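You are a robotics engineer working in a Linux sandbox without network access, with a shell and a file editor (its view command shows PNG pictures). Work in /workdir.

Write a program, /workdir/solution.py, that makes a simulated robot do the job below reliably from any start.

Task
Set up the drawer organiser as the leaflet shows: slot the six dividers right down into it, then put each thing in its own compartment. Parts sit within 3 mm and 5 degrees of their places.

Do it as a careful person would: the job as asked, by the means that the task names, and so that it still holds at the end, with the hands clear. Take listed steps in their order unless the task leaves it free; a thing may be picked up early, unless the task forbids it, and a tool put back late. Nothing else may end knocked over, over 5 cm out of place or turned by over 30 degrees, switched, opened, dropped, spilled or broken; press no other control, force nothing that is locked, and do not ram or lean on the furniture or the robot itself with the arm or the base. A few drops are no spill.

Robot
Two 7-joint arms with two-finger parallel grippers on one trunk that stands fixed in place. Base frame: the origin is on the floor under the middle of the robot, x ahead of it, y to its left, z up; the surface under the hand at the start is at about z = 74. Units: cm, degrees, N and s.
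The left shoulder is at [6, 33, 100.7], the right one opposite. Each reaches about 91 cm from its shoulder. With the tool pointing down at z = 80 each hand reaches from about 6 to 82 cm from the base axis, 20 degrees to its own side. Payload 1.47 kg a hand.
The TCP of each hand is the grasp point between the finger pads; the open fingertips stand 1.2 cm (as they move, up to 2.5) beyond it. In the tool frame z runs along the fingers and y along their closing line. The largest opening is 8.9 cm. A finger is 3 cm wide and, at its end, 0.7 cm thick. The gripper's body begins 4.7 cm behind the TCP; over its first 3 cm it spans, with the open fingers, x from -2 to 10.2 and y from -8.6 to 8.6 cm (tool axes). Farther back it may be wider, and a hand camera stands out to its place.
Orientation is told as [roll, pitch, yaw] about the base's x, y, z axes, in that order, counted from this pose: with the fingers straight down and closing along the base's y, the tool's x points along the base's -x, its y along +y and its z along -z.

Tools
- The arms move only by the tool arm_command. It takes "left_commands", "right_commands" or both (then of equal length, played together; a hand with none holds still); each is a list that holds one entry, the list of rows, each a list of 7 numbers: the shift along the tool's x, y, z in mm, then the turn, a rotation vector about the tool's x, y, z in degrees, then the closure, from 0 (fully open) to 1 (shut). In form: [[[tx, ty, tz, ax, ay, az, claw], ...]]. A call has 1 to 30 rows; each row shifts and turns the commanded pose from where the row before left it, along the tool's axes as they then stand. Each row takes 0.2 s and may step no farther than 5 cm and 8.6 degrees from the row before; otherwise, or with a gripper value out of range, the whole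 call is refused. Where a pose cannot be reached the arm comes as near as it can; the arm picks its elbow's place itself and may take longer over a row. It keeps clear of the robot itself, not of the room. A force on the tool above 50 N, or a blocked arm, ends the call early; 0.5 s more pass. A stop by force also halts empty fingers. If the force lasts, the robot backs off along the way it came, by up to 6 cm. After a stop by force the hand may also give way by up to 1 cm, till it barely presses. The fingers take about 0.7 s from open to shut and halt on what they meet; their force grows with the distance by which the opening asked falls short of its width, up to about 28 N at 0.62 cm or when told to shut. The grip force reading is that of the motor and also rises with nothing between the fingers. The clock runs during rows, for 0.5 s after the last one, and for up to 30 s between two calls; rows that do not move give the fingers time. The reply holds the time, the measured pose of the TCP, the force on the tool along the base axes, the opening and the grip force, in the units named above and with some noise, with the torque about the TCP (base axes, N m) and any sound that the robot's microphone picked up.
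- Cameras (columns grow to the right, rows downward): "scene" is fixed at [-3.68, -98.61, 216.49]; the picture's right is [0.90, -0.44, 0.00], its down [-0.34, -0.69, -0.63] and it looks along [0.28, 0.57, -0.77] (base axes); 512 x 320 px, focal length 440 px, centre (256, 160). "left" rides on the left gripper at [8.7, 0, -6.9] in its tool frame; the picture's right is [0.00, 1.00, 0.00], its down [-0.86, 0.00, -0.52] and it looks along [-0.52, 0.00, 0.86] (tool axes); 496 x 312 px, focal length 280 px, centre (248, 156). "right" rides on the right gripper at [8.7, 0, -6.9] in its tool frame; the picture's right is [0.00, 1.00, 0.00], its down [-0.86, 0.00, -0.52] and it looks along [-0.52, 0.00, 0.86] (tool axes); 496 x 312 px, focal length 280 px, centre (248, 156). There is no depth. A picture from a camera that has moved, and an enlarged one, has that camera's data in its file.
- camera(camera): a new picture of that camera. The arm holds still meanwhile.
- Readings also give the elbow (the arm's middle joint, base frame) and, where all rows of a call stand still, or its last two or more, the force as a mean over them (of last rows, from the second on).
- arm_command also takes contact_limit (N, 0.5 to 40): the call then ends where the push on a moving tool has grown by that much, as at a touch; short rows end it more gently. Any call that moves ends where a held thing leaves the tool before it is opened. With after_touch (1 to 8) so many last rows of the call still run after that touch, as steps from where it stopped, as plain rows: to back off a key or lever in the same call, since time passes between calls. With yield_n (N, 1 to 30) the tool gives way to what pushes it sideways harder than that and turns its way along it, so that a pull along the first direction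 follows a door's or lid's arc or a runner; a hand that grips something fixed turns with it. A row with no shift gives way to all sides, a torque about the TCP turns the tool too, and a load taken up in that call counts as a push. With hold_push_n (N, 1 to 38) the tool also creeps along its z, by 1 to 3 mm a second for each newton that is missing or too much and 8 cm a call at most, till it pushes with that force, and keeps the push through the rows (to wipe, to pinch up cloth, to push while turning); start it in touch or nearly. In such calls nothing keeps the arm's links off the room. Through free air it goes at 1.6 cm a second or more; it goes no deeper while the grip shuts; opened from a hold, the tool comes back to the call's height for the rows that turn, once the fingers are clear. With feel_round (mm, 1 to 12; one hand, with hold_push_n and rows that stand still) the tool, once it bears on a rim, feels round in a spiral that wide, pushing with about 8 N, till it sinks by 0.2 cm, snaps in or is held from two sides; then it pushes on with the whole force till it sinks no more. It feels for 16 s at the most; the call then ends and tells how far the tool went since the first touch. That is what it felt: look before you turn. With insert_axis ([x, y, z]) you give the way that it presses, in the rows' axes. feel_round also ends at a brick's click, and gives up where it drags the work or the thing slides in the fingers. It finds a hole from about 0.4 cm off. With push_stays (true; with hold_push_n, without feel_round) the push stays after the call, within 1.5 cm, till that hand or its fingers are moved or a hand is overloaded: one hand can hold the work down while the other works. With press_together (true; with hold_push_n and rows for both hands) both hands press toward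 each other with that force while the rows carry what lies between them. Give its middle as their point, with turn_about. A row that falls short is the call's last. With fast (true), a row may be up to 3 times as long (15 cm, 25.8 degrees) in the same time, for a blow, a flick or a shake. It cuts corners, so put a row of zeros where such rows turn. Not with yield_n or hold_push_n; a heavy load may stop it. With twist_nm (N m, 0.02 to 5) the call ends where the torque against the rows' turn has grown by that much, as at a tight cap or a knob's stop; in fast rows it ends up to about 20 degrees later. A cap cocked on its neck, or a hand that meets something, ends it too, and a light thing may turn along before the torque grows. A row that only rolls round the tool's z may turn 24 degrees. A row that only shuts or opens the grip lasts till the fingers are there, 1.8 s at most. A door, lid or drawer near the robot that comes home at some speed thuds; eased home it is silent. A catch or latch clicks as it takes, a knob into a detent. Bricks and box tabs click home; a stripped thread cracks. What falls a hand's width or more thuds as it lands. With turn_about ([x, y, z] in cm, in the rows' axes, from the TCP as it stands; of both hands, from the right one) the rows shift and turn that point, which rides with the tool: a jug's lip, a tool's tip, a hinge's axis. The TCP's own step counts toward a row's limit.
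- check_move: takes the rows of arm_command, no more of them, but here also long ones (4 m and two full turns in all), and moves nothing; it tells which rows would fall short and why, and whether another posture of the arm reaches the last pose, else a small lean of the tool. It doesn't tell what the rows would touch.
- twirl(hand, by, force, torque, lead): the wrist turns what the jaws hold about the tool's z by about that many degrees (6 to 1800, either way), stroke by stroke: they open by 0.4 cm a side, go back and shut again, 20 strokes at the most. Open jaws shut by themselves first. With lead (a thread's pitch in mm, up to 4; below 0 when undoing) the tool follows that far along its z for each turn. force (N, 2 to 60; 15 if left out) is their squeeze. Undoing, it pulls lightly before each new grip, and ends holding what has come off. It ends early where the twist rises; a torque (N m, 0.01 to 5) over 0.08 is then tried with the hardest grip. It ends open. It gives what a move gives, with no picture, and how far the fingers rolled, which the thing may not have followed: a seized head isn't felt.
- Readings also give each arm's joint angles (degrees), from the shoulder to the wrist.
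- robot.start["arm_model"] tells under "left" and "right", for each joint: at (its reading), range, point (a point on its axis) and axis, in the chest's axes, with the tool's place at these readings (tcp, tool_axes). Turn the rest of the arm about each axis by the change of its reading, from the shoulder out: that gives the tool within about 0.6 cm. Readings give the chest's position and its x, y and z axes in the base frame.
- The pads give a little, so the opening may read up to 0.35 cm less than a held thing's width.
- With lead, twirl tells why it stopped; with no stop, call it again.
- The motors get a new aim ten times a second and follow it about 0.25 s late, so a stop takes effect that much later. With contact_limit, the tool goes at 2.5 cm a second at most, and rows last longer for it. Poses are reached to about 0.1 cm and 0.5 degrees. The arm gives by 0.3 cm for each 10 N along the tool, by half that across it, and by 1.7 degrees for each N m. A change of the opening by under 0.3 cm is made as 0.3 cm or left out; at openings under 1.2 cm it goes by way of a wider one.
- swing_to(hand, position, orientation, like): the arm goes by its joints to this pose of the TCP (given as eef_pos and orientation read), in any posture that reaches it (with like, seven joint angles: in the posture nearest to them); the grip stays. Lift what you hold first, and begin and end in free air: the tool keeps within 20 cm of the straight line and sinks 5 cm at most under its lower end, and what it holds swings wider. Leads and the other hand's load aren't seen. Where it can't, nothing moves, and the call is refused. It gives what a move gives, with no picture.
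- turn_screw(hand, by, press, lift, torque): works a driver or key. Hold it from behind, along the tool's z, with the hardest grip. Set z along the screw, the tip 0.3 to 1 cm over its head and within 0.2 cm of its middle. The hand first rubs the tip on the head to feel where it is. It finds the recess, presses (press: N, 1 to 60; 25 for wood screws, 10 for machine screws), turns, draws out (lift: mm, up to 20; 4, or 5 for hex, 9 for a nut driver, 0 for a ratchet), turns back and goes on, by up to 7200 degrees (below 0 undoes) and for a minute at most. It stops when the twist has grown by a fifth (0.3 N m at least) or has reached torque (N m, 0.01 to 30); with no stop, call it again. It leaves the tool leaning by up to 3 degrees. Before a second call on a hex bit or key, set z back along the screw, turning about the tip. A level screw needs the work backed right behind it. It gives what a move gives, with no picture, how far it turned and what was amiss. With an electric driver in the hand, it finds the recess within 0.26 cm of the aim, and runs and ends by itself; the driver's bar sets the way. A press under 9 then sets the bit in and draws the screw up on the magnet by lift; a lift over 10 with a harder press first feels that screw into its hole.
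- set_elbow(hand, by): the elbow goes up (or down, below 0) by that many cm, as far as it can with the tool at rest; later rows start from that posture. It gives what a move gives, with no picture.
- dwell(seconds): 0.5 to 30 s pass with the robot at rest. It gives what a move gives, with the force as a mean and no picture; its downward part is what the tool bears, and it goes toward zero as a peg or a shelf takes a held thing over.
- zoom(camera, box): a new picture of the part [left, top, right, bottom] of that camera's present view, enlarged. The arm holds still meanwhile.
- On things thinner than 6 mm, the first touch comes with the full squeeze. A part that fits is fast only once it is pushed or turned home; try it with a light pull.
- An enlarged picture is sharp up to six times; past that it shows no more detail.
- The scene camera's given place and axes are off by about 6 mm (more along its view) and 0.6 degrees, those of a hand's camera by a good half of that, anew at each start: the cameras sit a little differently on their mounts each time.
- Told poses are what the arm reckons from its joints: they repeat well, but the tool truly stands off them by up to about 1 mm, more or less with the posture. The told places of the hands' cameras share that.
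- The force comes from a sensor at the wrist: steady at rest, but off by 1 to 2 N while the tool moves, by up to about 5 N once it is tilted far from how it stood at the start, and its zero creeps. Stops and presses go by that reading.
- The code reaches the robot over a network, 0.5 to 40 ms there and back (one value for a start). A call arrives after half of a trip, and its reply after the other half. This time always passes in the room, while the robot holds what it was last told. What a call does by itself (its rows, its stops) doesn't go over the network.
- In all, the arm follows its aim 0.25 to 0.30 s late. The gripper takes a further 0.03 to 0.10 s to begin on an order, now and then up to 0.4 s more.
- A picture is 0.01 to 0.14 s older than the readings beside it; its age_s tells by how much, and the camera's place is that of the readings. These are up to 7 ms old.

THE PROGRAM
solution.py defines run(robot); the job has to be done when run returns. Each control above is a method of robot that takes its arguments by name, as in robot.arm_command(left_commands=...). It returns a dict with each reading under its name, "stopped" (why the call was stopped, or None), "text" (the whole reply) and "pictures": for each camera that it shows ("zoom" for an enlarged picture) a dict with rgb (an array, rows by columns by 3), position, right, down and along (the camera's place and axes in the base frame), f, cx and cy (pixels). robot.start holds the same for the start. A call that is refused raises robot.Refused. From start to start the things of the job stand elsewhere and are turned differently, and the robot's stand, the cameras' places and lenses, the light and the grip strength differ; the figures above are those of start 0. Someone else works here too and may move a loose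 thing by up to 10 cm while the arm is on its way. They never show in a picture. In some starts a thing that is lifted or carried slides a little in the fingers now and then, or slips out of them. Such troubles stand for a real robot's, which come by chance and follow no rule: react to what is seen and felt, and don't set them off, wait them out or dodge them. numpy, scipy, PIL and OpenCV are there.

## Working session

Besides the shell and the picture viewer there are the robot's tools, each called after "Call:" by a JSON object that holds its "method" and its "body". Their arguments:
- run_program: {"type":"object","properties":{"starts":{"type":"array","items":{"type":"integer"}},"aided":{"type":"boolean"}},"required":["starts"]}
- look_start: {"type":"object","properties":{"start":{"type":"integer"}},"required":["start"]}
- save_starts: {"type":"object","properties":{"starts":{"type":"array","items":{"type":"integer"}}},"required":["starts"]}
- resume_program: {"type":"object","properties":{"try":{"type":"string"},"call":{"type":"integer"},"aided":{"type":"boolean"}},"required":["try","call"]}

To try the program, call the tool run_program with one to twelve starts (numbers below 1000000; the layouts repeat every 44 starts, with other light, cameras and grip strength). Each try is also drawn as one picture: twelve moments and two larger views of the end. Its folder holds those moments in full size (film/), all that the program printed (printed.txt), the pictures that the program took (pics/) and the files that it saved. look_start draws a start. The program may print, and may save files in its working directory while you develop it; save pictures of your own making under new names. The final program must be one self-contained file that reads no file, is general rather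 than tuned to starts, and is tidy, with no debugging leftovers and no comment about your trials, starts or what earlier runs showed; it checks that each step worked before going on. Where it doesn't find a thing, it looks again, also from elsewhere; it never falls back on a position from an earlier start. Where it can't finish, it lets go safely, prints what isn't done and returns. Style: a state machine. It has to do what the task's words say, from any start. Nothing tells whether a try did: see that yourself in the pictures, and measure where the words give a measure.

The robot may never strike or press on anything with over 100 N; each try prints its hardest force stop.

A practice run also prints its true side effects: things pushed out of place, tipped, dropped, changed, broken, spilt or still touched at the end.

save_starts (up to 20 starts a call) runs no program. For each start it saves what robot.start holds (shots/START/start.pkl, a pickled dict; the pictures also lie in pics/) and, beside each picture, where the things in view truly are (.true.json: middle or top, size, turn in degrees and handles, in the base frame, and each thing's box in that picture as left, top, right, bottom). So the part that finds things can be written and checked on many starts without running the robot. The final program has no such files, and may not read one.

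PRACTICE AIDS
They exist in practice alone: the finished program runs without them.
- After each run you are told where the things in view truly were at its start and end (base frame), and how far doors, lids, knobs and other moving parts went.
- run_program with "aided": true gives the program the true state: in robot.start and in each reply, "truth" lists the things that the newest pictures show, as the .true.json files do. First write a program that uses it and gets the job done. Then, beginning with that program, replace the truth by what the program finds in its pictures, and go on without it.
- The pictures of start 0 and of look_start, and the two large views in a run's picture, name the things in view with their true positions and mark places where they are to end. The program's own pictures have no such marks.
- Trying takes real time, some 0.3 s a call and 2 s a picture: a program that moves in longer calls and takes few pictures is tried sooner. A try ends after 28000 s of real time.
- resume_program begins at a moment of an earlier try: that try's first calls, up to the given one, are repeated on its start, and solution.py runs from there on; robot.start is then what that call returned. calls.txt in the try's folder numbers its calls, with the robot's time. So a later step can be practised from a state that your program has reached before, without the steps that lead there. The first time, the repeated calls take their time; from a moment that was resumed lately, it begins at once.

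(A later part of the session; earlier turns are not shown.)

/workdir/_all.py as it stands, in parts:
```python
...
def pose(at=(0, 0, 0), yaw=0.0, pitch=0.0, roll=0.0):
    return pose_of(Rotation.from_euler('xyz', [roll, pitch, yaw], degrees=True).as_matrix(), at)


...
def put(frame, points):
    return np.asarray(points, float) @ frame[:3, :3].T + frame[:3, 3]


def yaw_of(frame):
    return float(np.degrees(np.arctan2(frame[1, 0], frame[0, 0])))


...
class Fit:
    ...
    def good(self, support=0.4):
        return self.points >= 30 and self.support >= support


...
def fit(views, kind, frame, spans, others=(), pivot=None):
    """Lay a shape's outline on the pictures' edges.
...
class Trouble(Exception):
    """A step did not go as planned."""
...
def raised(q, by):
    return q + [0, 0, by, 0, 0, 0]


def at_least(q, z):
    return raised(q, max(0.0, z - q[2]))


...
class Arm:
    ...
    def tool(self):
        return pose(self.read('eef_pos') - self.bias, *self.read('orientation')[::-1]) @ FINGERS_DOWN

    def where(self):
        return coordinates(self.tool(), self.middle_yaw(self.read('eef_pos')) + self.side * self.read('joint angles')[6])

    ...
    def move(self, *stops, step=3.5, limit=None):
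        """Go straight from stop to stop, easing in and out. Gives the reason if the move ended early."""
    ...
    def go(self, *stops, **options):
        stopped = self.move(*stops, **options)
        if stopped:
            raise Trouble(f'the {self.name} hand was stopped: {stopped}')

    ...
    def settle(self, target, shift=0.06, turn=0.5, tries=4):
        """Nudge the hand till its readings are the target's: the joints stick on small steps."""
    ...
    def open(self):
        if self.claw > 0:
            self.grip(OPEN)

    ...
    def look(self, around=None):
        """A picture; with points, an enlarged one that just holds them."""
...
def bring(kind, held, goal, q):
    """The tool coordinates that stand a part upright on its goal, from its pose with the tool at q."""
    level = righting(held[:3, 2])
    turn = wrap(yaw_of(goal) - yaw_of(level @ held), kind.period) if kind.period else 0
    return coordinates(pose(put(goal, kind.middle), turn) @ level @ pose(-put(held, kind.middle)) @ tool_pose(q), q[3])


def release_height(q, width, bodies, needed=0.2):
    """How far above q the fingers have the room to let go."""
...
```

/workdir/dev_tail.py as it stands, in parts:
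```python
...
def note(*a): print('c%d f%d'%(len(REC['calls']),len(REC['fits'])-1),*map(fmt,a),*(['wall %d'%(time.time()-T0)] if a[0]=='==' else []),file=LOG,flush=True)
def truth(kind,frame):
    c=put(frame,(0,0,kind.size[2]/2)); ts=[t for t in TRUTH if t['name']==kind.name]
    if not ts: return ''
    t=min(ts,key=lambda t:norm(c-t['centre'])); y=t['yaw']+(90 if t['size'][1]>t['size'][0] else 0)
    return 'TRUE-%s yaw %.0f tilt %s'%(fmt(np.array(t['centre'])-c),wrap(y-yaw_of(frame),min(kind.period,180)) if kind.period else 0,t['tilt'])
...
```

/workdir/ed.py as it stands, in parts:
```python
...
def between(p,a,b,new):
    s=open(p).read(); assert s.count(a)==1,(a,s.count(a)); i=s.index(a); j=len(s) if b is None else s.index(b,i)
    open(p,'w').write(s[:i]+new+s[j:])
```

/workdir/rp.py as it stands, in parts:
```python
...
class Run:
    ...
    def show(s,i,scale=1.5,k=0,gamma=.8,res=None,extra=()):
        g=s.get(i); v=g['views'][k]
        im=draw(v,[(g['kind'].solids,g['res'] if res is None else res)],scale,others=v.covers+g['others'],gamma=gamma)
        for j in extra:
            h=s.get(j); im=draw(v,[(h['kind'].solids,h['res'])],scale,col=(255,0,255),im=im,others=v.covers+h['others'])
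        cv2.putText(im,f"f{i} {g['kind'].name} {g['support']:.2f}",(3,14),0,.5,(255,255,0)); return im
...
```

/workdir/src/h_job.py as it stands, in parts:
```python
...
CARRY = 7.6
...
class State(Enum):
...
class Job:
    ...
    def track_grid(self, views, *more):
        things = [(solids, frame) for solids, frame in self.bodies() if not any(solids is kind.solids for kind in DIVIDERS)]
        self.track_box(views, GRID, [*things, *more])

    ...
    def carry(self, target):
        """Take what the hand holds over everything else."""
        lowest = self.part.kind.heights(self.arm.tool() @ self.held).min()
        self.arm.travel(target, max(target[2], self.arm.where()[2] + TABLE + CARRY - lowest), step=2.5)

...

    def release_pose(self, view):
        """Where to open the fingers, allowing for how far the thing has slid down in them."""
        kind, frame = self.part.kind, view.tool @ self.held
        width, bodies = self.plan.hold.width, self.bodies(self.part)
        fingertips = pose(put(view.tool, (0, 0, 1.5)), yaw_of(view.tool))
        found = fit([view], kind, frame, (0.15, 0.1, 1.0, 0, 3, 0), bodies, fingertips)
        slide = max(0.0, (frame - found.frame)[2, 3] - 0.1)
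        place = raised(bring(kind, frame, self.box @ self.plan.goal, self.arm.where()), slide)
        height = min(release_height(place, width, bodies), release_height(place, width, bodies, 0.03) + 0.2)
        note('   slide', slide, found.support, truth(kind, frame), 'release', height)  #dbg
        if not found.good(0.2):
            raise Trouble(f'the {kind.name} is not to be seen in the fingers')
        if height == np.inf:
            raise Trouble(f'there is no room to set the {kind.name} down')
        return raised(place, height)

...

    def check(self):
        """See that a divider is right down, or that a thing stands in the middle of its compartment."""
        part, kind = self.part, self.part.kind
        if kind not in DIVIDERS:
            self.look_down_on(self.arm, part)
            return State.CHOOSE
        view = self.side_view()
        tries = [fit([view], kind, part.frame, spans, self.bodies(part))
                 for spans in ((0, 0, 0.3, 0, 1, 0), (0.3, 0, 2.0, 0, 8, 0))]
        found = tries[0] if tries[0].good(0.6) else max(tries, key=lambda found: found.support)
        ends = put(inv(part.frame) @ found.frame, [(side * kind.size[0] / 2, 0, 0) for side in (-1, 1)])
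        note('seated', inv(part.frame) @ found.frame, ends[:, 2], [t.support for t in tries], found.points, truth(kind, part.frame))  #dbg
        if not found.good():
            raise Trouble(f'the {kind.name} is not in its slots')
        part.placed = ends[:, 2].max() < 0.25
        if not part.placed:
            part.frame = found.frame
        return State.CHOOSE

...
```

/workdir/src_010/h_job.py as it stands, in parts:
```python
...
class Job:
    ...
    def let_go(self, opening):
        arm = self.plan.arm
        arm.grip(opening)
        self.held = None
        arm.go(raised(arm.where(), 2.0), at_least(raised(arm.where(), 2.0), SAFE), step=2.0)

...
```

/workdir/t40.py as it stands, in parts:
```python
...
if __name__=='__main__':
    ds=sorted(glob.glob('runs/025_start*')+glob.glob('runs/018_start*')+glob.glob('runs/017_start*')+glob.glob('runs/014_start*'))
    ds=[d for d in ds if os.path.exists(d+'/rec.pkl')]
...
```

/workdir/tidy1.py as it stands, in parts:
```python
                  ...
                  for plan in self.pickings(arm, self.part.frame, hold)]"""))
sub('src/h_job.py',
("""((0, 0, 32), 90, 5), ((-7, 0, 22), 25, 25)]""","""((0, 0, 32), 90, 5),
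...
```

```bash
cd /workdir && cat src/e_calib.py src/e_fallen.py src/g_plan.py
```

```text
DARK = Tint(0.08, -0.2, 0.0, 0.2)


def finger_shift(view):
    """How far the fingers seem to stand off their place, along the tool's axes, before the mount is known."""
    bare = copy.copy(view)
    bare.covers = []
    bare.mount(np.zeros(6))
    pads = Kind('pads', (0, 0, 0), DARK, [solid.moved(frame) for frame in finger_frames(view.opening) for solid in FINGER[:2]])
    return (inv(view.tool) @ fit([bare], pads, view.tool, (0.9, 0.9, 0.9, 0, 0, 0)).frame)[:3, 3]


def adjust(views, box, shift):
    """The error of a camera's mount and the organiser's pose, from the fingers and the organiser's outline.

    The unknowns: the mount (6), the organiser (4), how far blur moves each kind of edge (2), and
    for each view how far the tool stands off its told place (3).
    """
    spread = np.r_[[0.4] * 3, [0.5] * 3, 3, 3, 0.3, 5, 0.4, 0.4, [0.04] * 3 * len(views)]
    x = np.zeros(len(spread))

    def bodies(x, k):
        views[k].mount(x[:6])
        return [(ORGANISER.solids, pose(x[12 + 3 * k:15 + 3 * k]) @ box @ pose(x[6:9], yaw=x[9])), *views[k].covers]

    def residuals(x):
        frames, out = [bodies(x, k) for k in range(len(views))], []
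        for k, body, points, normals, pixels, weights in matches:
            gap = ((pixels - views[k].project(put(frames[k][body][1], points))) * normals).sum(1) - x[10 + (body > 0)]
            out.append(weights * np.sign(gap) * np.sqrt(np.log1p((gap / soft) ** 2)))
        return np.concatenate([*out, x / spread])

    x[:3] = -shift
    bodies_seen = [fit([view], ORGANISER, bodies(x, k)[0][1], (1.5, 1.5, 0, 0, 0, 3)).frame for k, view in enumerate(views)]
    for reach in (4.0, 4.0, 3.0, 2.0, 2.0):
        matches, soft = [], 0.25 * reach if bodies_seen is None else 3.0
        for k, view in enumerate(views):
            for body, (solids, frame) in enumerate(bodies(x, k)):
                frame = frame if body or bodies_seen is None else bodies_seen[k]
                points, normals = outline(view, solids, frame, [] if body else view.covers)
                keep = (points[:, 2] > -1.5) & (np.abs(points[:, 1]) < 0.75) if body else points[:, 2] > 2
                if keep.any():
                    pixels = view.project(put(frame, points[keep]))
                    offsets, clear = nearest_edges(view, pixels, normals[keep], DARK if body else WOOD, reach)
                    weights = np.sqrt(clear) * (0.4 if body else 0.8)
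                    matches.append((k, body, points[keep], normals[keep], pixels + normals[keep] * offsets[:, None], weights))
        x, bodies_seen = least_squares(residuals, x, x_scale=spread, max_nfev=6).x, None
    gaps = residuals(x)[:-len(x)]
    weights = np.concatenate([match[5] for match in matches])
    support = float(np.mean((weights > 0.3) & (np.abs(gaps) < 1.2 * weights)))
    note('calibrated', x[:6], x[10:12], 'jitter', x[12:].std(), 'support', support)  #dbg
    return x[:6], Fit(box @ pose(x[6:9], yaw=x[9]), support, len(gaps))


def calibrate(views, box):
    """The best adjustment from several first guesses: a finger's inner edges can pass for its outline."""
    shifts = [finger_shift(view) for view in views]
    tries = [adjust(views, box, shift) for shift in (np.median(shifts, axis=0), np.zeros(3), *shifts)]
    return max(tries, key=lambda result: result[1].support)


# ---------------------------------------------------------------- finding a part that may lie anyhow

def edge_map(view, tint, others):
    """The edges' direction (as a doubled angle) and the tint's likeness, without the outlines of known bodies."""
    lab, alike = cv2.GaussianBlur(view.lab, (0, 0), 0.7), view.likeness(tint)
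    dx, dy = cv2.Sobel(lab, -1, 1, 0) / 8, cv2.Sobel(lab, -1, 0, 1) / 8
    xx, yy, xy = (dx * dx).sum(2), (dy * dy).sum(2), (dx * dy).sum(2)
    scale = (0.3 + 0.7 * cv2.dilate(alike, np.ones((5, 5)))) / (xx + yy + 2.5 ** 2)
    for body in others:
        points, normals = outline(view, *body, [other for other in others if other is not body])
        for pixel, along in zip(view.project(put(body[1], points)), normals[:, ::-1] * [3, -3]):
            cv2.line(scale, *np.round([pixel - along, pixel + along]).astype(int).tolist(), 0, 4)
    return np.dstack([(xx - yy) * scale, 2 * xy * scale, alike]) * view.free_pixels()[..., None]


class Rater:
    """Rates poses of a part by the thousand. A pose is a turn (a matrix) and the place of the part's middle."""

    POINTS = 40

    def __init__(self, views, kind, others):
        self.views, self.sharp = views, [edge_map(view, kind.tint, others) for view in views]
        self.maps = self.sharp
        self.corners = (kind.corners[::3] - kind.middle).astype(np.float32)
        turns, rims = Rotation.random(250, random_state=0).as_matrix(), []
        for turn in turns:
            before_camera = pose_of(turn, (0, 0, max(28, 2.2 * kind.size[0])))
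            points, normals = outline(views[0], kind.solids, views[0].camera @ before_camera @ pose(-kind.middle), [])
            some = np.linspace(0, len(points) - 1, self.POINTS).astype(int)
            rims.append(np.vstack([points[some], points[some] + 0.2 * normals[some] @ turn[:2]]).T - kind.middle[:, None])
        self.sights, self.rims = turns[:, 2].astype(np.float32), np.array(rims, np.float32)

    def blur(self, pixels):
        self.maps = [cv2.GaussianBlur(image, (0, 0), pixels) for image in self.sharp]

    def promise(self, places, size):
        """How much of the part's colour, and of edges, lies about each place."""
        alike = busy = 0
        for view, image in zip(self.views, self.sharp):
            pixels = view.project(places)
            alike += view.sample(cv2.GaussianBlur(image[..., 2], (0, 0), 5), pixels) + 0.03
            busy += view.sample(cv2.GaussianBlur(np.hypot(image[..., 0], image[..., 1]), (0, 0), 6 * size), pixels)
        return alike.astype(float) * busy

    def rate(self, turns, places):
        """Edges on the outline and colour within it count; so does resting squarely, and upright."""
        turns, edges, colour, n = turns.astype(np.float32), 0, 0, self.POINTS
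        for view, image in zip(self.views, self.maps):
            axes, away = view.camera[:3, :3].astype(np.float32), (places - view.eye).astype(np.float32)
            rims = self.rims[((away[:, None] @ turns)[:, 0] @ self.sights.T).argmax(1)]
            local = axes.T @ turns @ rims + (away @ axes)[:, :, None]
            u, v = (local[:, k] / local[:, 2] * np.float32(view.focal) + np.float32(view.centre[k]) for k in (0, 1))
            u, v, du, dv = u[:, :n], v[:, :n], u[:, n:] - u[:, :n], v[:, n:] - v[:, :n]
            seen = cv2.remap(image, u, v, cv2.INTER_LINEAR)
            edges += ((seen[..., 0] * (du * du - dv * dv) + seen[..., 1] * 2 * du * dv) / (du * du + dv * dv + 1e-6)).mean(1)
            within = [0.6 * w[:, ::2] + 0.4 * w.mean(1, keepdims=True) for w in (u, v)]
            colour += 0.1 + cv2.remap(image, *within, cv2.INTER_NEAREST)[..., 2].mean(1)
        rise = turns[:, 2]
        possible = places[:, 2] + (rise @ self.corners.T).min(1) > TABLE - 0.5
        return np.maximum(edges, 0) * colour * possible * (1 + 0.3 * np.abs(rise).max(1) ** 200) * (1 + 0.12 * rise[:, 2])


def locate(views, kind, near, others, rng, count=400000):
    """The best fit of a part that lies somewhere near a pose. Random poses are rated, and the best breed finer ones."""
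    rater = Rater(views, kind, others)
    offsets = rng.uniform((-12, -12, 0.2), (12, 12, 8.5), (30000, 3))
    places = np.r_[near[:2, 3], TABLE] + offsets
    weights = rater.promise(places, kind.size[2]) ** 3 * np.exp(-(offsets[:, :2] ** 2).sum(1) / 100) + 1e-12
    places, turns = rng.choice(places, count, p=weights / weights.sum()), Rotation.random(count, random_state=rng)
    if kind in DIVIDERS:
        angles = rng.uniform((-130, -6, -20), (130, 6, 20), (count, 3)) + (0, 0, yaw_of(near))
        angles[::2, :2] = np.round(angles[::2, :2] / 90) * 90
        turns = Rotation.from_euler('xyz', angles, degrees=True)
    turns, levers = turns.as_matrix(), np.array([max(kind.size[1:]), kind.size[0], kind.size[0]]) / 2
    for blur, keep, brood in ((5, 4000, 30), (3, 600, 60), (1.6, 150, 100), (0.9, 150, 1)):
        rater.blur(blur)
        ratings = [rater.rate(turns[k:k + 4000], places[k:k + 4000]) for k in range(0, len(places), 4000)]
        order = np.argsort(-np.concatenate(ratings))
        cells = np.round(np.column_stack([places, 2 * turns[:, :, 2]])[order])
        parents = order[np.sort(np.unique(cells, axis=0, return_index=True)[1])[:keep]].repeat(brood)
        jitter = rng.normal(0, 0.07 * blur, (len(parents), 6))
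        jitter[::2, 3:5] = jitter[::brood] = 0
        places = places[parents] + jitter[:, :3]
        turns = turns[parents] @ Rotation.from_rotvec(1.3 * jitter[:, 3:] / levers).as_matrix()
    fits, middles, spans = [], [], np.r_[[0.25] * 3, np.degrees(0.25 / levers)]
    for middle in map(pose_of, turns, places):
        if len(fits) < 12 and all(norm((middle - tried)[:3, 2:] * (2, 1)) > 1.2 for tried in middles):
            middles.append(middle)
            fits.append(fit(views, kind, middle @ pose(-kind.middle), spans, others, middle))
    frames = np.array([found.frame @ pose(kind.middle) for found in fits])
    merits = np.sqrt(rater.rate(frames[:, :3, :3], frames[:, :3, 3])) * [found.support for found in fits]
    note('   located', [(round(merits[k], 2), round(fits[k].support, 2), int(tilt_of(frames[k])), frames[k][:3, 3]) for k in np.argsort(-merits)[:3]])  #dbg
    best = fits[merits.argmax()]
    if kind in PALE and upright_evidence(views, kind, best.frame, others) < 0:
        best.frame = best.frame @ pose(2 * kind.middle, roll=180)
    return levelled(views, kind, best, others)


def upright_evidence(views, kind, frame, others):
    """Above 0 if the frame has the right end for the part's top, going by the print on its sides and by what is likely."""
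    length, width, height = kind.size
    ways = np.array([heading(angle) for angle in range(4, 360, 8)])
    spots = ways * (width / 2 - 0.1)
    if kind.period:
        spots, ways = ways * (0.4 * length, 0, 0) + np.sign(ways) * (0, width / 2, 0), np.sign(ways) * (0, 1, 0)
    contrasts = [0.0]
    for view, z in itertools.product(views, PALE[kind]):
        sight = put(inv(frame), view.eye) - kind.middle
        points = put(frame, np.vstack([spots + z * UP, spots + (height - z) * UP]))
        pixels = view.project(points)
        seen = (view.inside(pixels) & ~view.hidden(points, [*others, *view.covers], 0.1)).reshape(2, -1).all(0)
        here, opposite = view.sample(view.lab, pixels)[:, 0].reshape(2, -1)
        contrasts.extend((here - opposite)[seen & (ways @ sight > 0.35 * norm(sight))])
    return np.mean(contrasts) * len(PALE[kind]) + 12 * frame[2, 2]


def levelled(views, kind, found, others):
    """A part that seems to lie nearly flat on a face is taken to do so, if that fits about as well."""
    rise, middle = found.frame[2, :3], pose(put(found.frame, kind.middle))
    if np.abs(rise).max() < 0.99:
        return found
    turn = righting(found.frame[:3, :3] @ np.round(rise))
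    flat = fit(views, kind, middle @ turn @ inv(middle) @ found.frame, (0.2, 0.2, 0.2, 0, 0, 2), others, middle)
    return flat if flat.support > 0.9 * found.support else found


# ---------------------------------------------------------------- planning a grip

def lattice(xs, ys, zs, pitch):
    """Points on the underside and the flanks of a box in the tool's frame."""
    axes = [np.linspace(a, b, int(abs(b - a) / step) + 2) for (a, b), step in zip((xs, ys, zs), (pitch, pitch, 2 * pitch))]
    points = np.array(list(itertools.product(*axes)))
    return points[np.isin(points[:, 0], xs) | np.isin(points[:, 1], ys) | (points[:, 2] == zs[0])]


FINGER_POINTS = np.vstack([lattice((-1.5, 1.5), (0, 0.7), (0, -3.7), 0.38),
                           lattice((-0.75, 0.75), (0.7, 1.25), (-0.85, -3.7), 0.38),
                           lattice((-1.2, 1.2), (0, 1.8), (-3.7, -6), 0.7)])
BODY_POINTS = np.vstack([lattice((-2, 2), (-8.6, 8.6), (-4.7, -5), 1.5), lattice((2, 11.5), (-2.5, 2.5), (-4.7, -11), 1.5),
                         ring(5, 5, -10, 5)])
BODY = [block(4.4, 15, -14, -4.2), block(9.5, 5, -12, -4.7).moved(pose((6.5, 0, 0))), turned((10, -40), (10, -10))]
GROUND = [block(400, 400, -20, 0)]

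PITCHES = (0, 6, -6, 12, -12, 18, -18, 24, -24)
BAYS = (pose((10.5, -6.15, FLOOR), 90), pose((9.0, -6.25, FLOOR)))
# By how much the fingers open past a part's width, and what the room round them then counts for.
ROOMY, TIGHT = {1.8: 1.0, 0.8: 0.6}, {0.36: 1.0}
MEETING = np.array([45, 0, TABLE + 11])


def hand_bodies(tool, opening):
    return [(BODY, tool), *[(FINGER, tool @ frame) for frame in finger_frames(opening)]]


def clearance(tool, openings, bodies, most=1.0):
    """The least distance between the hand, at any of the openings, and the bodies."""
    fingers = [put(frame, FINGER_POINTS) for opening in openings for frame in finger_frames(opening)]
    points = put(tool, np.vstack([BODY_POINTS, *fingers]))
    points = points[points[:, 2] < TABLE + 11]
    for solids, frame in bodies:
        local = put(inv(frame), points)
        for solid in solids:
            near = local[((local > solid.points.min(0) - most) & (local < solid.points.max(0) + most)).all(1)]
            if solid.normal is None and len(near):
                most = min(most, solid.distance(near).min())
    return most


@dataclass
class Hold:
    """A way to have a part in the fingers: the tool's pose in the part's frame, and the width between the pads."""
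    tool: np.ndarray
    width: float
    cost: float

    @classmethod
    def at(cls, aim, width, past=0.0, cost=0.0):
        """The hold whose fingertips go so far past a pose's origin, down its z."""
        return cls(aim @ FINGERS_DOWN @ pose((0, 0, past - tip_of(width))), width, cost)

    def spins(self, kind):
        """The holds that are like this one, since the part looks the same when turned."""
        return [replace(self, tool=pose(yaw=spin) @ self.tool) for spin in np.arange(0, 360, kind.period or 15)]


def top_holds(kind, pitches, depth, grips):
    """Grips on a part's top, the best first. The short divider is taken beside its middle notch."""
    at = (1.9 * (kind is SHORT), 0, kind.size[2] - depth)
    narrowest, shortfall = min(grips.values()), kind.depth - depth
    holds = [Hold.at(pose(at, turn, pitch), width, cost=0.03 * abs(pitch) + 0.25 * (width - narrowest) + shortfall)
             for pitch in pitches for turn, width in grips.items()]
    return sorted(holds, key=lambda hold: hold.cost)


def side_holds(kind):
    """Grips that leave the top free: a thing by its foot, a divider edge to edge or by an end."""
    length, width, height = kind.size
    if kind in DIVIDERS:
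        turns = list(itertools.product(np.arange(0, kind.period, 180), (90, -90)))
        places = [0, *np.outer((2.5, length / 2 - 2.5, length / 2 + 0.3), (1, -1)).flat]
        return ([Hold.at(pose(kind.middle, turn, pitch), width, 2.2 - length / 2) for turn, pitch in turns] +
                [Hold.at(pose((x, 0, height / 2), turn, 0, roll), height, past, 0.1 * abs(x) + 1.4 - 2 * past)
                 for turn, roll in turns for x in places for past in (0.7, 0.08)])
    return [Hold.at(pose((0, 0, z), turn, side * pitch), across, past, 0.01 * abs(pitch - 90) + 0.1 * across - 0.3 * (z + past))
            for across, turn in {length: 90, width: 0}.items() if across < 7 for z in (1.4, 0.5)
            for past in ((0.5, -0.8) if kind.period else (0.5,)) for pitch in (90, 65, 115, 150, 180) for side in (1, -1)]


def grasps(arm, kind, frame, hold):
    """The hold's spins, with their tool coordinates, that the arm can reach and rise from. None leans on the leaflet."""
    for spun in hold.spins(kind):
        tool = frame @ spun.tool
        if tool[2, 2] < -0.7 and tool[0, 2] > -0.45:
            middle = arm.middle_yaw(tool[:3, 3]) - 10 * arm.side
            q = coordinates(tool, middle)
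            if abs(q[3] - middle) < 150 and arm.reaches(q) and arm.reaches(at_least(q, SAFE + 3)):
                yield spun, q


def squared(tool, planned):
    """The planned tool pose as seen from the real one, once the pads have centred the part and turned it flat on them."""
    error = inv(tool) @ planned
    return twist(np.r_[error[:3, 3], Rotation.from_matrix(error[:3, :3]).as_rotvec(degrees=True)] * (1, 0, 1, 0, 1, 0))


def bring(kind, held, goal, q):
    """The tool coordinates that stand a part upright on its goal, from its pose with the tool at q."""
    level = righting(held[:3, 2])
    turn = wrap(yaw_of(goal) - yaw_of(level @ held), kind.period) if kind.period else 0
    return coordinates(pose(put(goal, kind.middle), turn) @ level @ pose(-put(held, kind.middle)) @ tool_pose(q), q[3])


def release_height(q, width, bodies, needed=0.2):
    """How far above q the fingers have the room to let go."""
    height = 0.1
    while height < 2.8:
        room = clearance(tool_pose(raised(q, height)), (width, width + 0.6), bodies, 0.25)
        if room >= needed:
            return height
        height += max(0.1, needed - room)
    return np.inf


@dataclass
class Plan:
    """What one hand does: it takes the part, and either sets it down or hands it over."""
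    cost: float
    arm: Arm
    hold: Hold
    opening: float
    pick: np.ndarray
    offer: np.ndarray = None    # the other hand's pose, where the part is taken from that
    goal: np.ndarray = None     # in the organiser
    place: np.ndarray = None
    then: 'Plan' = None


def cheapest(plans):
    return min(filter(None, plans), key=lambda plan: plan.cost, default=None)


class Planner:
    """Finds hands and grips that take a part to its goal, past the other bodies."""

    def __init__(self, arms, part, box, bodies, plays):
        self.both, self.part, self.kind, self.box, self.plays = arms, part, part.kind, box, plays
        self.arms = arms[:1] if part.kind in DIVIDERS else arms
        self.depths = (self.kind.depth, 1.0 if part.kind in DIVIDERS else 0.7)
        self.bodies = [*bodies, (GROUND, pose(UP * np.clip(part.kind.heights(part.frame).min(), TABLE, TABLE + RACK)))]
        taken = any(norm((inv(box) @ frame - BAYS[1])[:2, 3]) < 4 for _, frame in bodies)
        self.bays = () if taken or self.kind in (*DIVIDERS, PUNCH) else BAYS

    def plan(self):
        frame, goal = self.part.frame, self.part.goal
        return (self.direct(frame, goal, PITCHES[:5]) or self.relay(PITCHES) or self.direct(frame, goal, PITCHES[5:])
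                or self.rescue())

    def pickings(self, arm, frame, hold):
        openings = {min(hold.width + play, OPEN): share for play, share in self.plays.items()}
        for spun, q in grasps(arm, self.kind, frame, hold):
            free, opening = max((share * clearance(tool_pose(q), (hold.width, opening), self.bodies), opening)
                                for opening, share in openings.items())
            if free > 0.06:
                failures = sum(norm((q - missed) / (1, 1, 1, 25, 25, 25)) < 0.8 for missed in self.part.misses)
                strain = 0.001 * abs(q[3] - arm.middle_yaw(q)) + 0.02 * norm(q[4:])
                yield Plan(hold.cost + 2 * (1 - free) ** 2 + strain + 3 * failures, arm, spun, opening, q)

    def completed(self, starts, hold, goal):
        """The best of the plans, all for one arm, with a way added to set the part down on a goal."""
        arm = starts[0].arm
        falls = [(release_height(q, hold.width, self.bodies), q) for _, q in grasps(arm, self.kind, self.box @ goal, hold)]
        return cheapest(replace(plan, goal=goal, place=q,
                                cost=plan.cost + fall + 0.001 * (abs(q[3] - arm.middle_yaw(q)) + abs(q[3] - plan.pick[3])))
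                        for plan in starts for fall, q in falls if fall < np.inf)

    def direct(self, frame, goal, pitches):
        """One hand all the way: with a full grip if there is room for it, else with one on the very top."""
        for depth in self.depths:
            best = None
            for hold, arm in itertools.product(top_holds(self.kind, pitches, depth, self.kind.grips), self.arms):
                if (best is None or hold.cost < best.cost) and any(grasps(arm, self.kind, self.box @ goal, hold)):
                    starts = list(self.pickings(arm, frame, hold))
                    best = cheapest([best, starts and self.completed(starts, hold, goal)])
            if best:
                return best
        return None

    def relay(self, pitches):
        """What no hand can take all the way changes hands in the double compartment."""
        legs = [(self.direct(self.part.frame, bay, pitches), self.direct(self.box @ bay, self.part.goal, pitches))
                for bay in self.bays]
        return cheapest(replace(first, cost=first.cost + second.cost) for first, second in legs if first and second)

    def meeting(self, given, hold):
        """The other hand's plan to take the part with a hold, the two hands standing in a V over the table; or None."""
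        taker = next(arm for arm in self.both if arm is not given.arm)
        first, second = given.hold.tool[:3, 2], hold.tool[:3, 2]
        if not -0.65 < first @ second < 0.3:
            return None
        up, across = -(first + second) / norm(first + second), taker.side * (first - second) / norm(first - second)
        frame = pose_of([np.cross(across, up), across, up], (0, 0, 0))
        tools = [frame @ given.hold.tool, frame @ hold.tool]
        lowest = min(self.kind.heights(frame).min(), *[put(tool, BODY_POINTS)[:, 2].min() for tool in tools])
        shift = pose(MEETING - np.r_[(tools[0] + tools[1])[:2, 3] / 2, lowest])
        offer, pick = (coordinates(shift @ tool, 170 * arm.side) for tool, arm in zip(tools, (given.arm, taker)))
        if max(abs(abs(offer[3]) - 170), abs(abs(pick[3]) - 170)) > 120:
            return None
        opening = min(hold.width + 1.6, OPEN)
        for mover, widths, still in ((hold, (hold.width, opening), given.hold), (given.hold, (given.hold.width + 1,), hold)):
            in_the_way = hand_bodies(still.tool, still.width)
            if any(clearance(mover.tool @ pose(-back * UP), widths, in_the_way) < 0.35 for back in (0, 2, 4)):
                return None
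        return Plan(hold.cost, taker, hold, opening, pick, offer)

    def handed_on(self, given, spare):
        """The plan that follows when a hand has the part: the other takes it by its top, or (so many times) by a side."""
        tops = [hold for depth in self.depths for hold in top_holds(self.kind, PITCHES, depth, self.kind.grips)]
        for goal, hold in itertools.product((self.part.goal, *self.bays), tops):
            taking = next(filter(None, (self.meeting(given, spun) for spun in hold.spins(self.kind))), None)
            if taking and taking.arm in self.arms and (plan := self.completed([taking], hold, goal)):
                return plan
        for hold in side_holds(self.kind) * (spare > 0):
            for taking in filter(None, (self.meeting(given, spun) for spun in hold.spins(self.kind))):
                if then := self.handed_on(taking, spare - 1):
                    return replace(taking, then=then)
        return None

    def rescue(self):
        """A part that lies over is picked up anyhow and set upright from hand to hand."""
        starts = [plan for arm in self.arms for hold in side_holds(self.kind)
                  for plan in self.pickings(arm, self.part.frame, hold)]
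        for spare, start in itertools.product((0, 1), sorted(starts, key=lambda plan: plan.cost)[:25]):
            if then := self.handed_on(start, spare):
                return replace(start, then=then)
        return None
```

```bash
cd /workdir && cp -r src src_031 && python - <<'EOF'
from ed import *
between('src/h_job.py', "    def release_pose(self, view):", "    def check(self):", '''    def slide_in(self, view):
        """How far the thing has slid down in the fingers; None if that does not show."""
        frame = view.tool @ self.held
        fingertips = pose(put(view.tool, (0, 0, 1.5)), yaw_of(view.tool))
        found = fit([view], self.part.kind, frame, (0.15, 0.1, 1.0, 0, 3, 0), self.bodies(self.part), fingertips)
        note('   slide', (frame - found.frame)[2, 3], found.support, truth(self.part.kind, frame))  #dbg
        return max(0.0, (frame - found.frame)[2, 3] - 0.1) if found.good(0.2) else None

    def release_pose(self, slide):
        """Where to open the fingers: as low as they have the room for it."""
        kind, width, bodies = self.part.kind, self.plan.hold.width, self.bodies(self.part)
        place = raised(bring(kind, self.arm.tool() @ self.held, self.box @ self.plan.goal, self.arm.where()), slide)
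        height = min(release_height(place, width, bodies), release_height(place, width, bodies, 0.03) + 0.2)
        note('   release', height)  #dbg
        if height == np.inf:
            raise Trouble(f'there is no room to set the {kind.name} down')
        return raised(place, height)

    def place(self):
        """Lower a thing into its compartment, with a look from above and one more just before the floor."""
        part, plan, arm = self.part, self.plan, self.arm
        self.carry(raised(plan.place, CARRY))
        view = arm.look()
        self.track_grid([view], (part.kind.solids, view.tool @ self.held))
        slide = self.slide_in(view)
        if slide is None:
            raise Trouble(f'the {part.kind.name} is not to be seen in the fingers')
        target = self.release_pose(slide)
        above = at_least(target, plan.place[2] + 4.6)
        arm.go(raised(target, arm.where()[2] - target[2]), above, step=1.5, limit=6)
        arm.settle(above)
        arm.go(raised(target, 0.4), step=0.4, limit=5)
        newer = self.slide_in(arm.look())
        target = self.release_pose(slide if newer is None else newer)
        if not arm.move(target, step=0.2, limit=4):
            arm.settle(target)
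        self.held, part.frame = None, self.box @ plan.goal
        arm.let_go(plan.hold.width + 0.6)
        return State.CHECK

''')
EOF
python build.py; cat dev_tail.py
```

```text
1857 lines


import sys, pickle, traceback, time, warnings
T0=time.time(); MAXCALLS=1100; MAXWALL=2700
LOG=sys.stdout
REC=dict(views=[],fits=[],calls=[]); TRUTH=[]; DEPTH=[0]
def fmt(a):
    if isinstance(a,np.ndarray) and a.shape==(4,4):
        with warnings.catch_warnings():
            warnings.simplefilter('ignore'); e=Rotation.from_matrix(a[:3,:3]).as_euler('xyz',degrees=True)
        return '<%.2f %.2f %.2f|%.1f %.1f %.2f>'%(*a[:3,3],*e)
    if isinstance(a,np.ndarray) and a.ndim==0: return '%.2f'%a
    if isinstance(a,(np.ndarray,list,tuple)): return '['+' '.join(fmt(b) for b in a)+']'
    if isinstance(a,(float,np.floating)): return '%.2f'%a
    if isinstance(a,Fit): return 'fit(%s s%.2f n%d)'%(fmt(a.frame),a.support,a.points)
    return str(a)
def note(*a): print('c%d f%d'%(len(REC['calls']),len(REC['fits'])-1),*map(fmt,a),*(['wall %d'%(time.time()-T0)] if a[0]=='==' else []),file=LOG,flush=True)
def truth(kind,frame):
    c=put(frame,(0,0,kind.size[2]/2)); ts=[t for t in TRUTH if t['name']==kind.name]
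    if not ts: return ''
    t=min(ts,key=lambda t:norm(c-t['centre'])); y=t['yaw']+(90 if t['size'][1]>t['size'][0] else 0)
    return 'TRUE-%s yaw %.0f tilt %s'%(fmt(np.array(t['centre'])-c),wrap(y-yaw_of(frame),min(kind.period,180)) if kind.period else 0,t['tilt'])
class Recorder:
    def __init__(s,robot): s.r=robot; s.start=robot.start; s.Refused=robot.Refused
    def __getattr__(s,name):
        def call(**k):
            if len(REC['calls'])>MAXCALLS or time.time()-T0>MAXWALL: raise SystemError('dev limit')
            r=getattr(s.r,name)(**k)
            REC['calls'].append((name,k,{a:b for a,b in r.items() if a not in('pictures','arm_model')}))
            if r.get('pictures') and 'truth' in r: TRUTH[:]=r['truth']
            return r
        return call
_run=run
def run(robot):
    global LOG,fit,search
    LOG=open('log.txt','w'); f0,s0=fit,search
    names={id(v):n for n,v in globals().items() if isinstance(v,Kind)}
    sol={id(v.solids):n+'.solids' for n,v in globals().items() if isinstance(v,Kind)}; sol.update({id(WALLS):'WALLS',id(FINGER):'FINGER',id(BODY):'BODY'})
    pb=lambda bs:[(sol[id(s)],f) for s,f in bs if id(s) in sol]
    def pv(v):
        if not hasattr(v,'no'):
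            v.no=len(REC['views']); REC['views'].append(dict(png=cv2.imencode('.png',np.round(v.rgb*255).astype(np.uint8))[1],f=v.focal,centre=v.centre,tool=v.tool,opening=v.opening,call=len(REC['calls']),truth=list(TRUTH)))
        return v.no,v.camera,pb(v.covers)
    def rfit(views,kind,frame,spans,others=(),pivot=None):
        r=f0(views,kind,frame,spans,others,pivot)
        if id(kind) in names and not DEPTH[0]: REC['fits'].append(('fit',[pv(v) for v in views],names[id(kind)],frame,spans,pb(others),pivot,r.frame,r.support))
        return r
    def rsearch(views,kind,area,level,yaws,others=(),count=30):
        DEPTH[0]+=1
        try: r=s0(views,kind,area,level,yaws,others,count)
        finally: DEPTH[0]-=1
        REC['fits'].append(('search',[pv(v) for v in views],names.get(id(kind)),area,(level,yaws),pb(others),None,r[0][1].frame,r[0][1].support))
        return r
    fit,search=rfit,rsearch
    try: DEV_RUN(Recorder(robot))
    except Exception: note('CRASH',traceback.format_exc()); print('CRASH')
    finally: pickle.dump(REC,open('rec.pkl','wb'))
DEV_RUN=_run
def show_plan(p,part):
    while p:
        note('plan',p.arm.name,'BAY'*(p.goal is not None and p.goal is not part.goal),p.cost,'w',p.hold.width,p.opening,'hold',p.hold.tool@FINGERS_DOWN,'pick',p.pick,*(['offer',p.offer] if p.offer is not None else []),*(['place',p.place] if p.place is not None else [])); p=p.then
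```

```bash
cd /workdir; ls pics | head -50; ls runs | awk -F_ '{print $1}' | uniq -c | tail -12; ls runs/031_start223 runs/031_start223/film | head -40; ls shots | wc -l; cat shots/1/pics/*scene*.true.json | head -c 1500
```

```text
leaflet.png
rights.png
scenes.png
v.png
v1.png
      9 015
      8 016
      2 017
     12 018
      4 019
      6 020
      6 021
      4 022
      1 023
      1 024
     12 025
     12 031
runs/031_start223:
calls.txt
film
film.png
log.txt
pics
printed.txt
rec.pkl
solution.py

runs/031_start223/film:
00_0s.png
01_56s.png
02_94s.png
03_156s.png
04_222s.png
05_344s.png
06_473s.png
07_694s.png
08_814s.png
09_1014s.png
10_1191s.png
11_1421s.png
120
{"time_s": 0.0, "things": [{"name": "drawer organiser", "centre": [47.7, 16.5, 75.8], "size": [30.0, 20.0, 3.6], "yaw": -91.0, "tilt": 0, "foot_top_z": [74.0, 77.6], "box": [219, 124, 311, 208]}, {"name": "long divider", "centre": [54.5, 53.5, 76.0], "size": [28.9, 0.4, 2.8], "yaw": 0.0, "tilt": 0, "foot_top_z": [74.6, 77.4], "box": [148, 233, 258, 268]}, {"name": "long divider", "centre": [54.5, 50.3, 76.0], "size": [28.9, 0.4, 2.8], "yaw": 0.0, "tilt": 0, "foot_top_z": [74.6, 77.4], "box": [154, 224, 262, 258]}, {"name": "cross divider", "centre": [54.5, 47.1, 76.0], "size": [18.9, 0.4, 2.8], "yaw": 0.0, "tilt": 0, "foot_top_z": [74.6, 77.4], "box": [177, 219, 246, 243]}, {"name": "cross divider", "centre": [54.5, 43.9, 76.0], "size": [18.9, 0.4, 2.8], "yaw": 0.0, "tilt": 0, "foot_top_z": [74.6, 77.4], "box": [182, 210, 250, 234]}, {"name": "cross divider", "centre": [54.5, 40.7, 76.0], "size": [18.9, 0.4, 2.8], "yaw": 0.0, "tilt": 0, "foot_top_z": [74.6, 77.4], "box": [187, 202, 254, 225]}, {"name": "short divider", "centre": [54.5, 37.5, 76.0], "size": [12.8, 0.4, 2.8], "yaw": 0.0, "tilt": 0,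 "foot_top_z": [74.6, 77.4], "box": [202, 196, 246, 214]}, {"name": "memo cube", "centre": [53.7, -16.0, 76.5], "size": [5.1, 5.1, 4.2], "yaw": -81.0, "tilt": 0, "foot_top_z": [74.4, 78.6], "box": [268, 93, 284, 110]}, {"name": "staple box", "centre": [68.0, 3.3, 76.1], "size": [3.6, 5.6, 3.4], "yaw": -87.0, "tilt": 0, "foot_top_z": [74.4, 77.8], "box": [211, 117, 230, 133]}, {"name":
```

```bash
cd /workdir && ls runs/031_start223/pics | head -30; ls runs/031_start223/pics | wc -l; python -c "
from PIL import Image
for f in ['pics/leaflet.png','runs/031_start223/film.png']: print(Image.open(f).size)"
```

```text
000_left.json
000_left.png
000_right.json
000_right.png
000_scene.json
000_scene.png
005_left.json
005_left.png
010_right.json
010_right.png
013_right.json
013_right.png
016_right.json
016_right.png
018_right.json
018_right.png
021_right.json
021_right.png
028_left.json
028_left.png
031_left.json
031_left.png
034_left.json
034_left.png
036_left.json
036_left.png
039_left.json
039_left.png
043_left.json
043_left.png
338
(1488, 936)
(1280, 1000)
```

View /workdir/runs/031_start226/film.png

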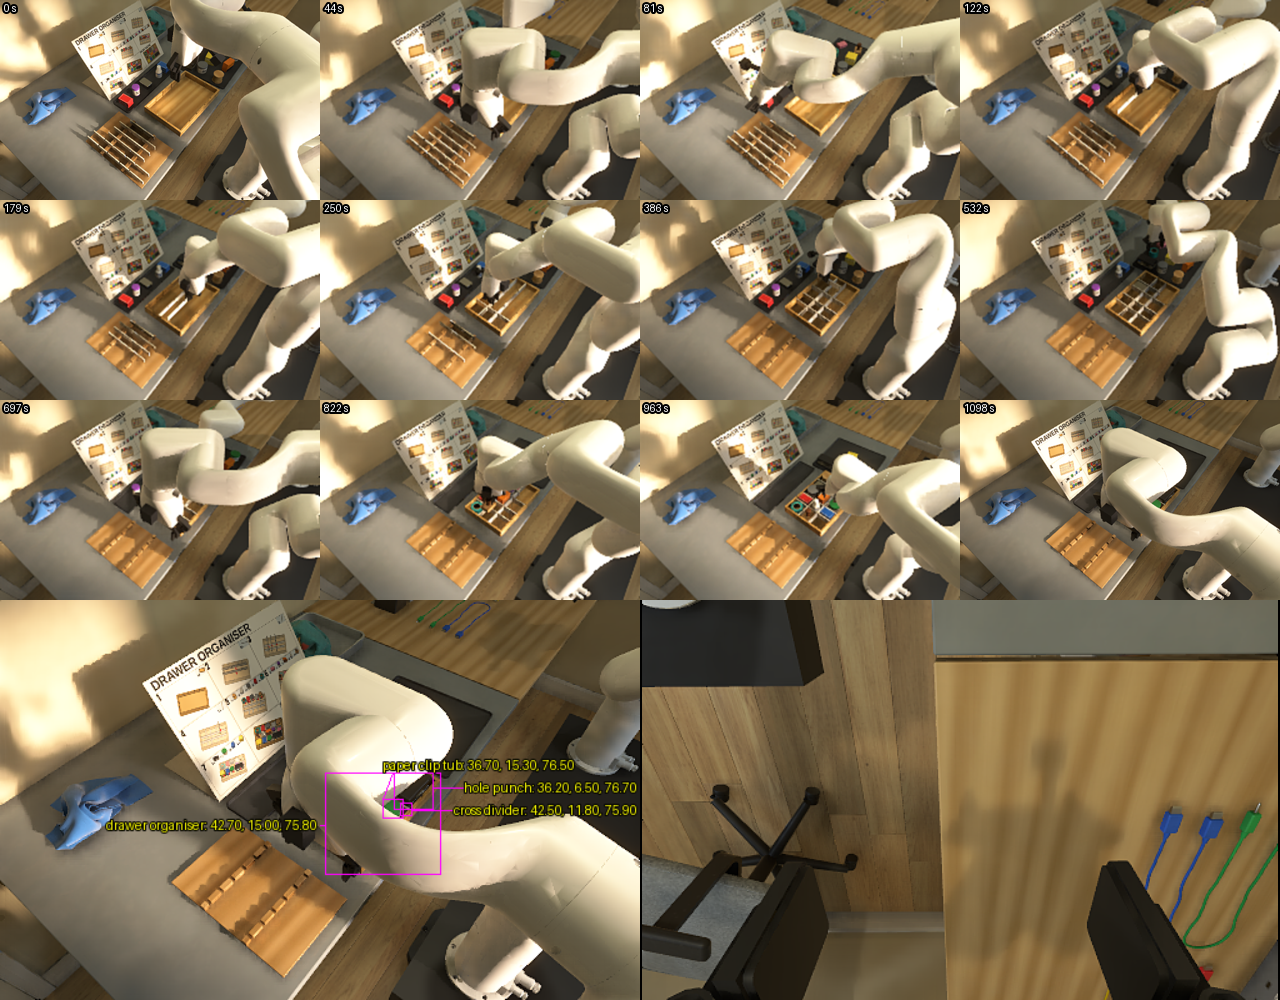

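```bash
cd /workdir && cat > t43.py <<'EOF'
import glob,json,numpy as np,cv2,os
ims=[]
seen=set()
for d in sorted(glob.glob('runs/018_start*')+glob.glob('runs/025_start*')+glob.glob('runs/031_start*')):
    s=int(d.split('start')[1])
    if s%44 in seen: continue
    seen.add(s%44)
    im=cv2.imread(d+'/film/00_0s.png')
    ims.append((s,im))
print(len(ims),ims[0][1].shape,sorted(seen))
out=[]
for s,im in ims[:24]:
    h,w=im.shape[:2]
    c=cv2.resize(im[0:int(h*.6),int(w*.15):int(w*.6)],(320,266),interpolation=cv2.INTER_CUBIC)
    cv2.putText(c,str(s),(3,14),0,.5,(0,255,255)); out.append(c)
while len(out)%6: out.append(out[0]*0)
cv2.imwrite('pics/v.png',np.vstack([np.hstack(out[i:i+6]) for i in range(0,len(out),6)]))
EOF
python t43.py; cat runs/031_start223/pics/039_left.json
```

```text
22 (400, 640, 3) [0, 1, 3, 4, 5, 6, 9, 10, 13, 18, 20, 21, 22, 23, 24, 25, 26, 27, 28, 29, 30, 31]
{"position": [45.81, 7.83, 99.66], "right": [-0.4259, 0.9047, 0.0059], "down": [0.8226, 0.3846, 0.4188], "along": [0.3766, 0.1832, -0.9081], "f": 279.9, "cx": 248.0, "cy": 156.0, "age_s": 0.025}
```

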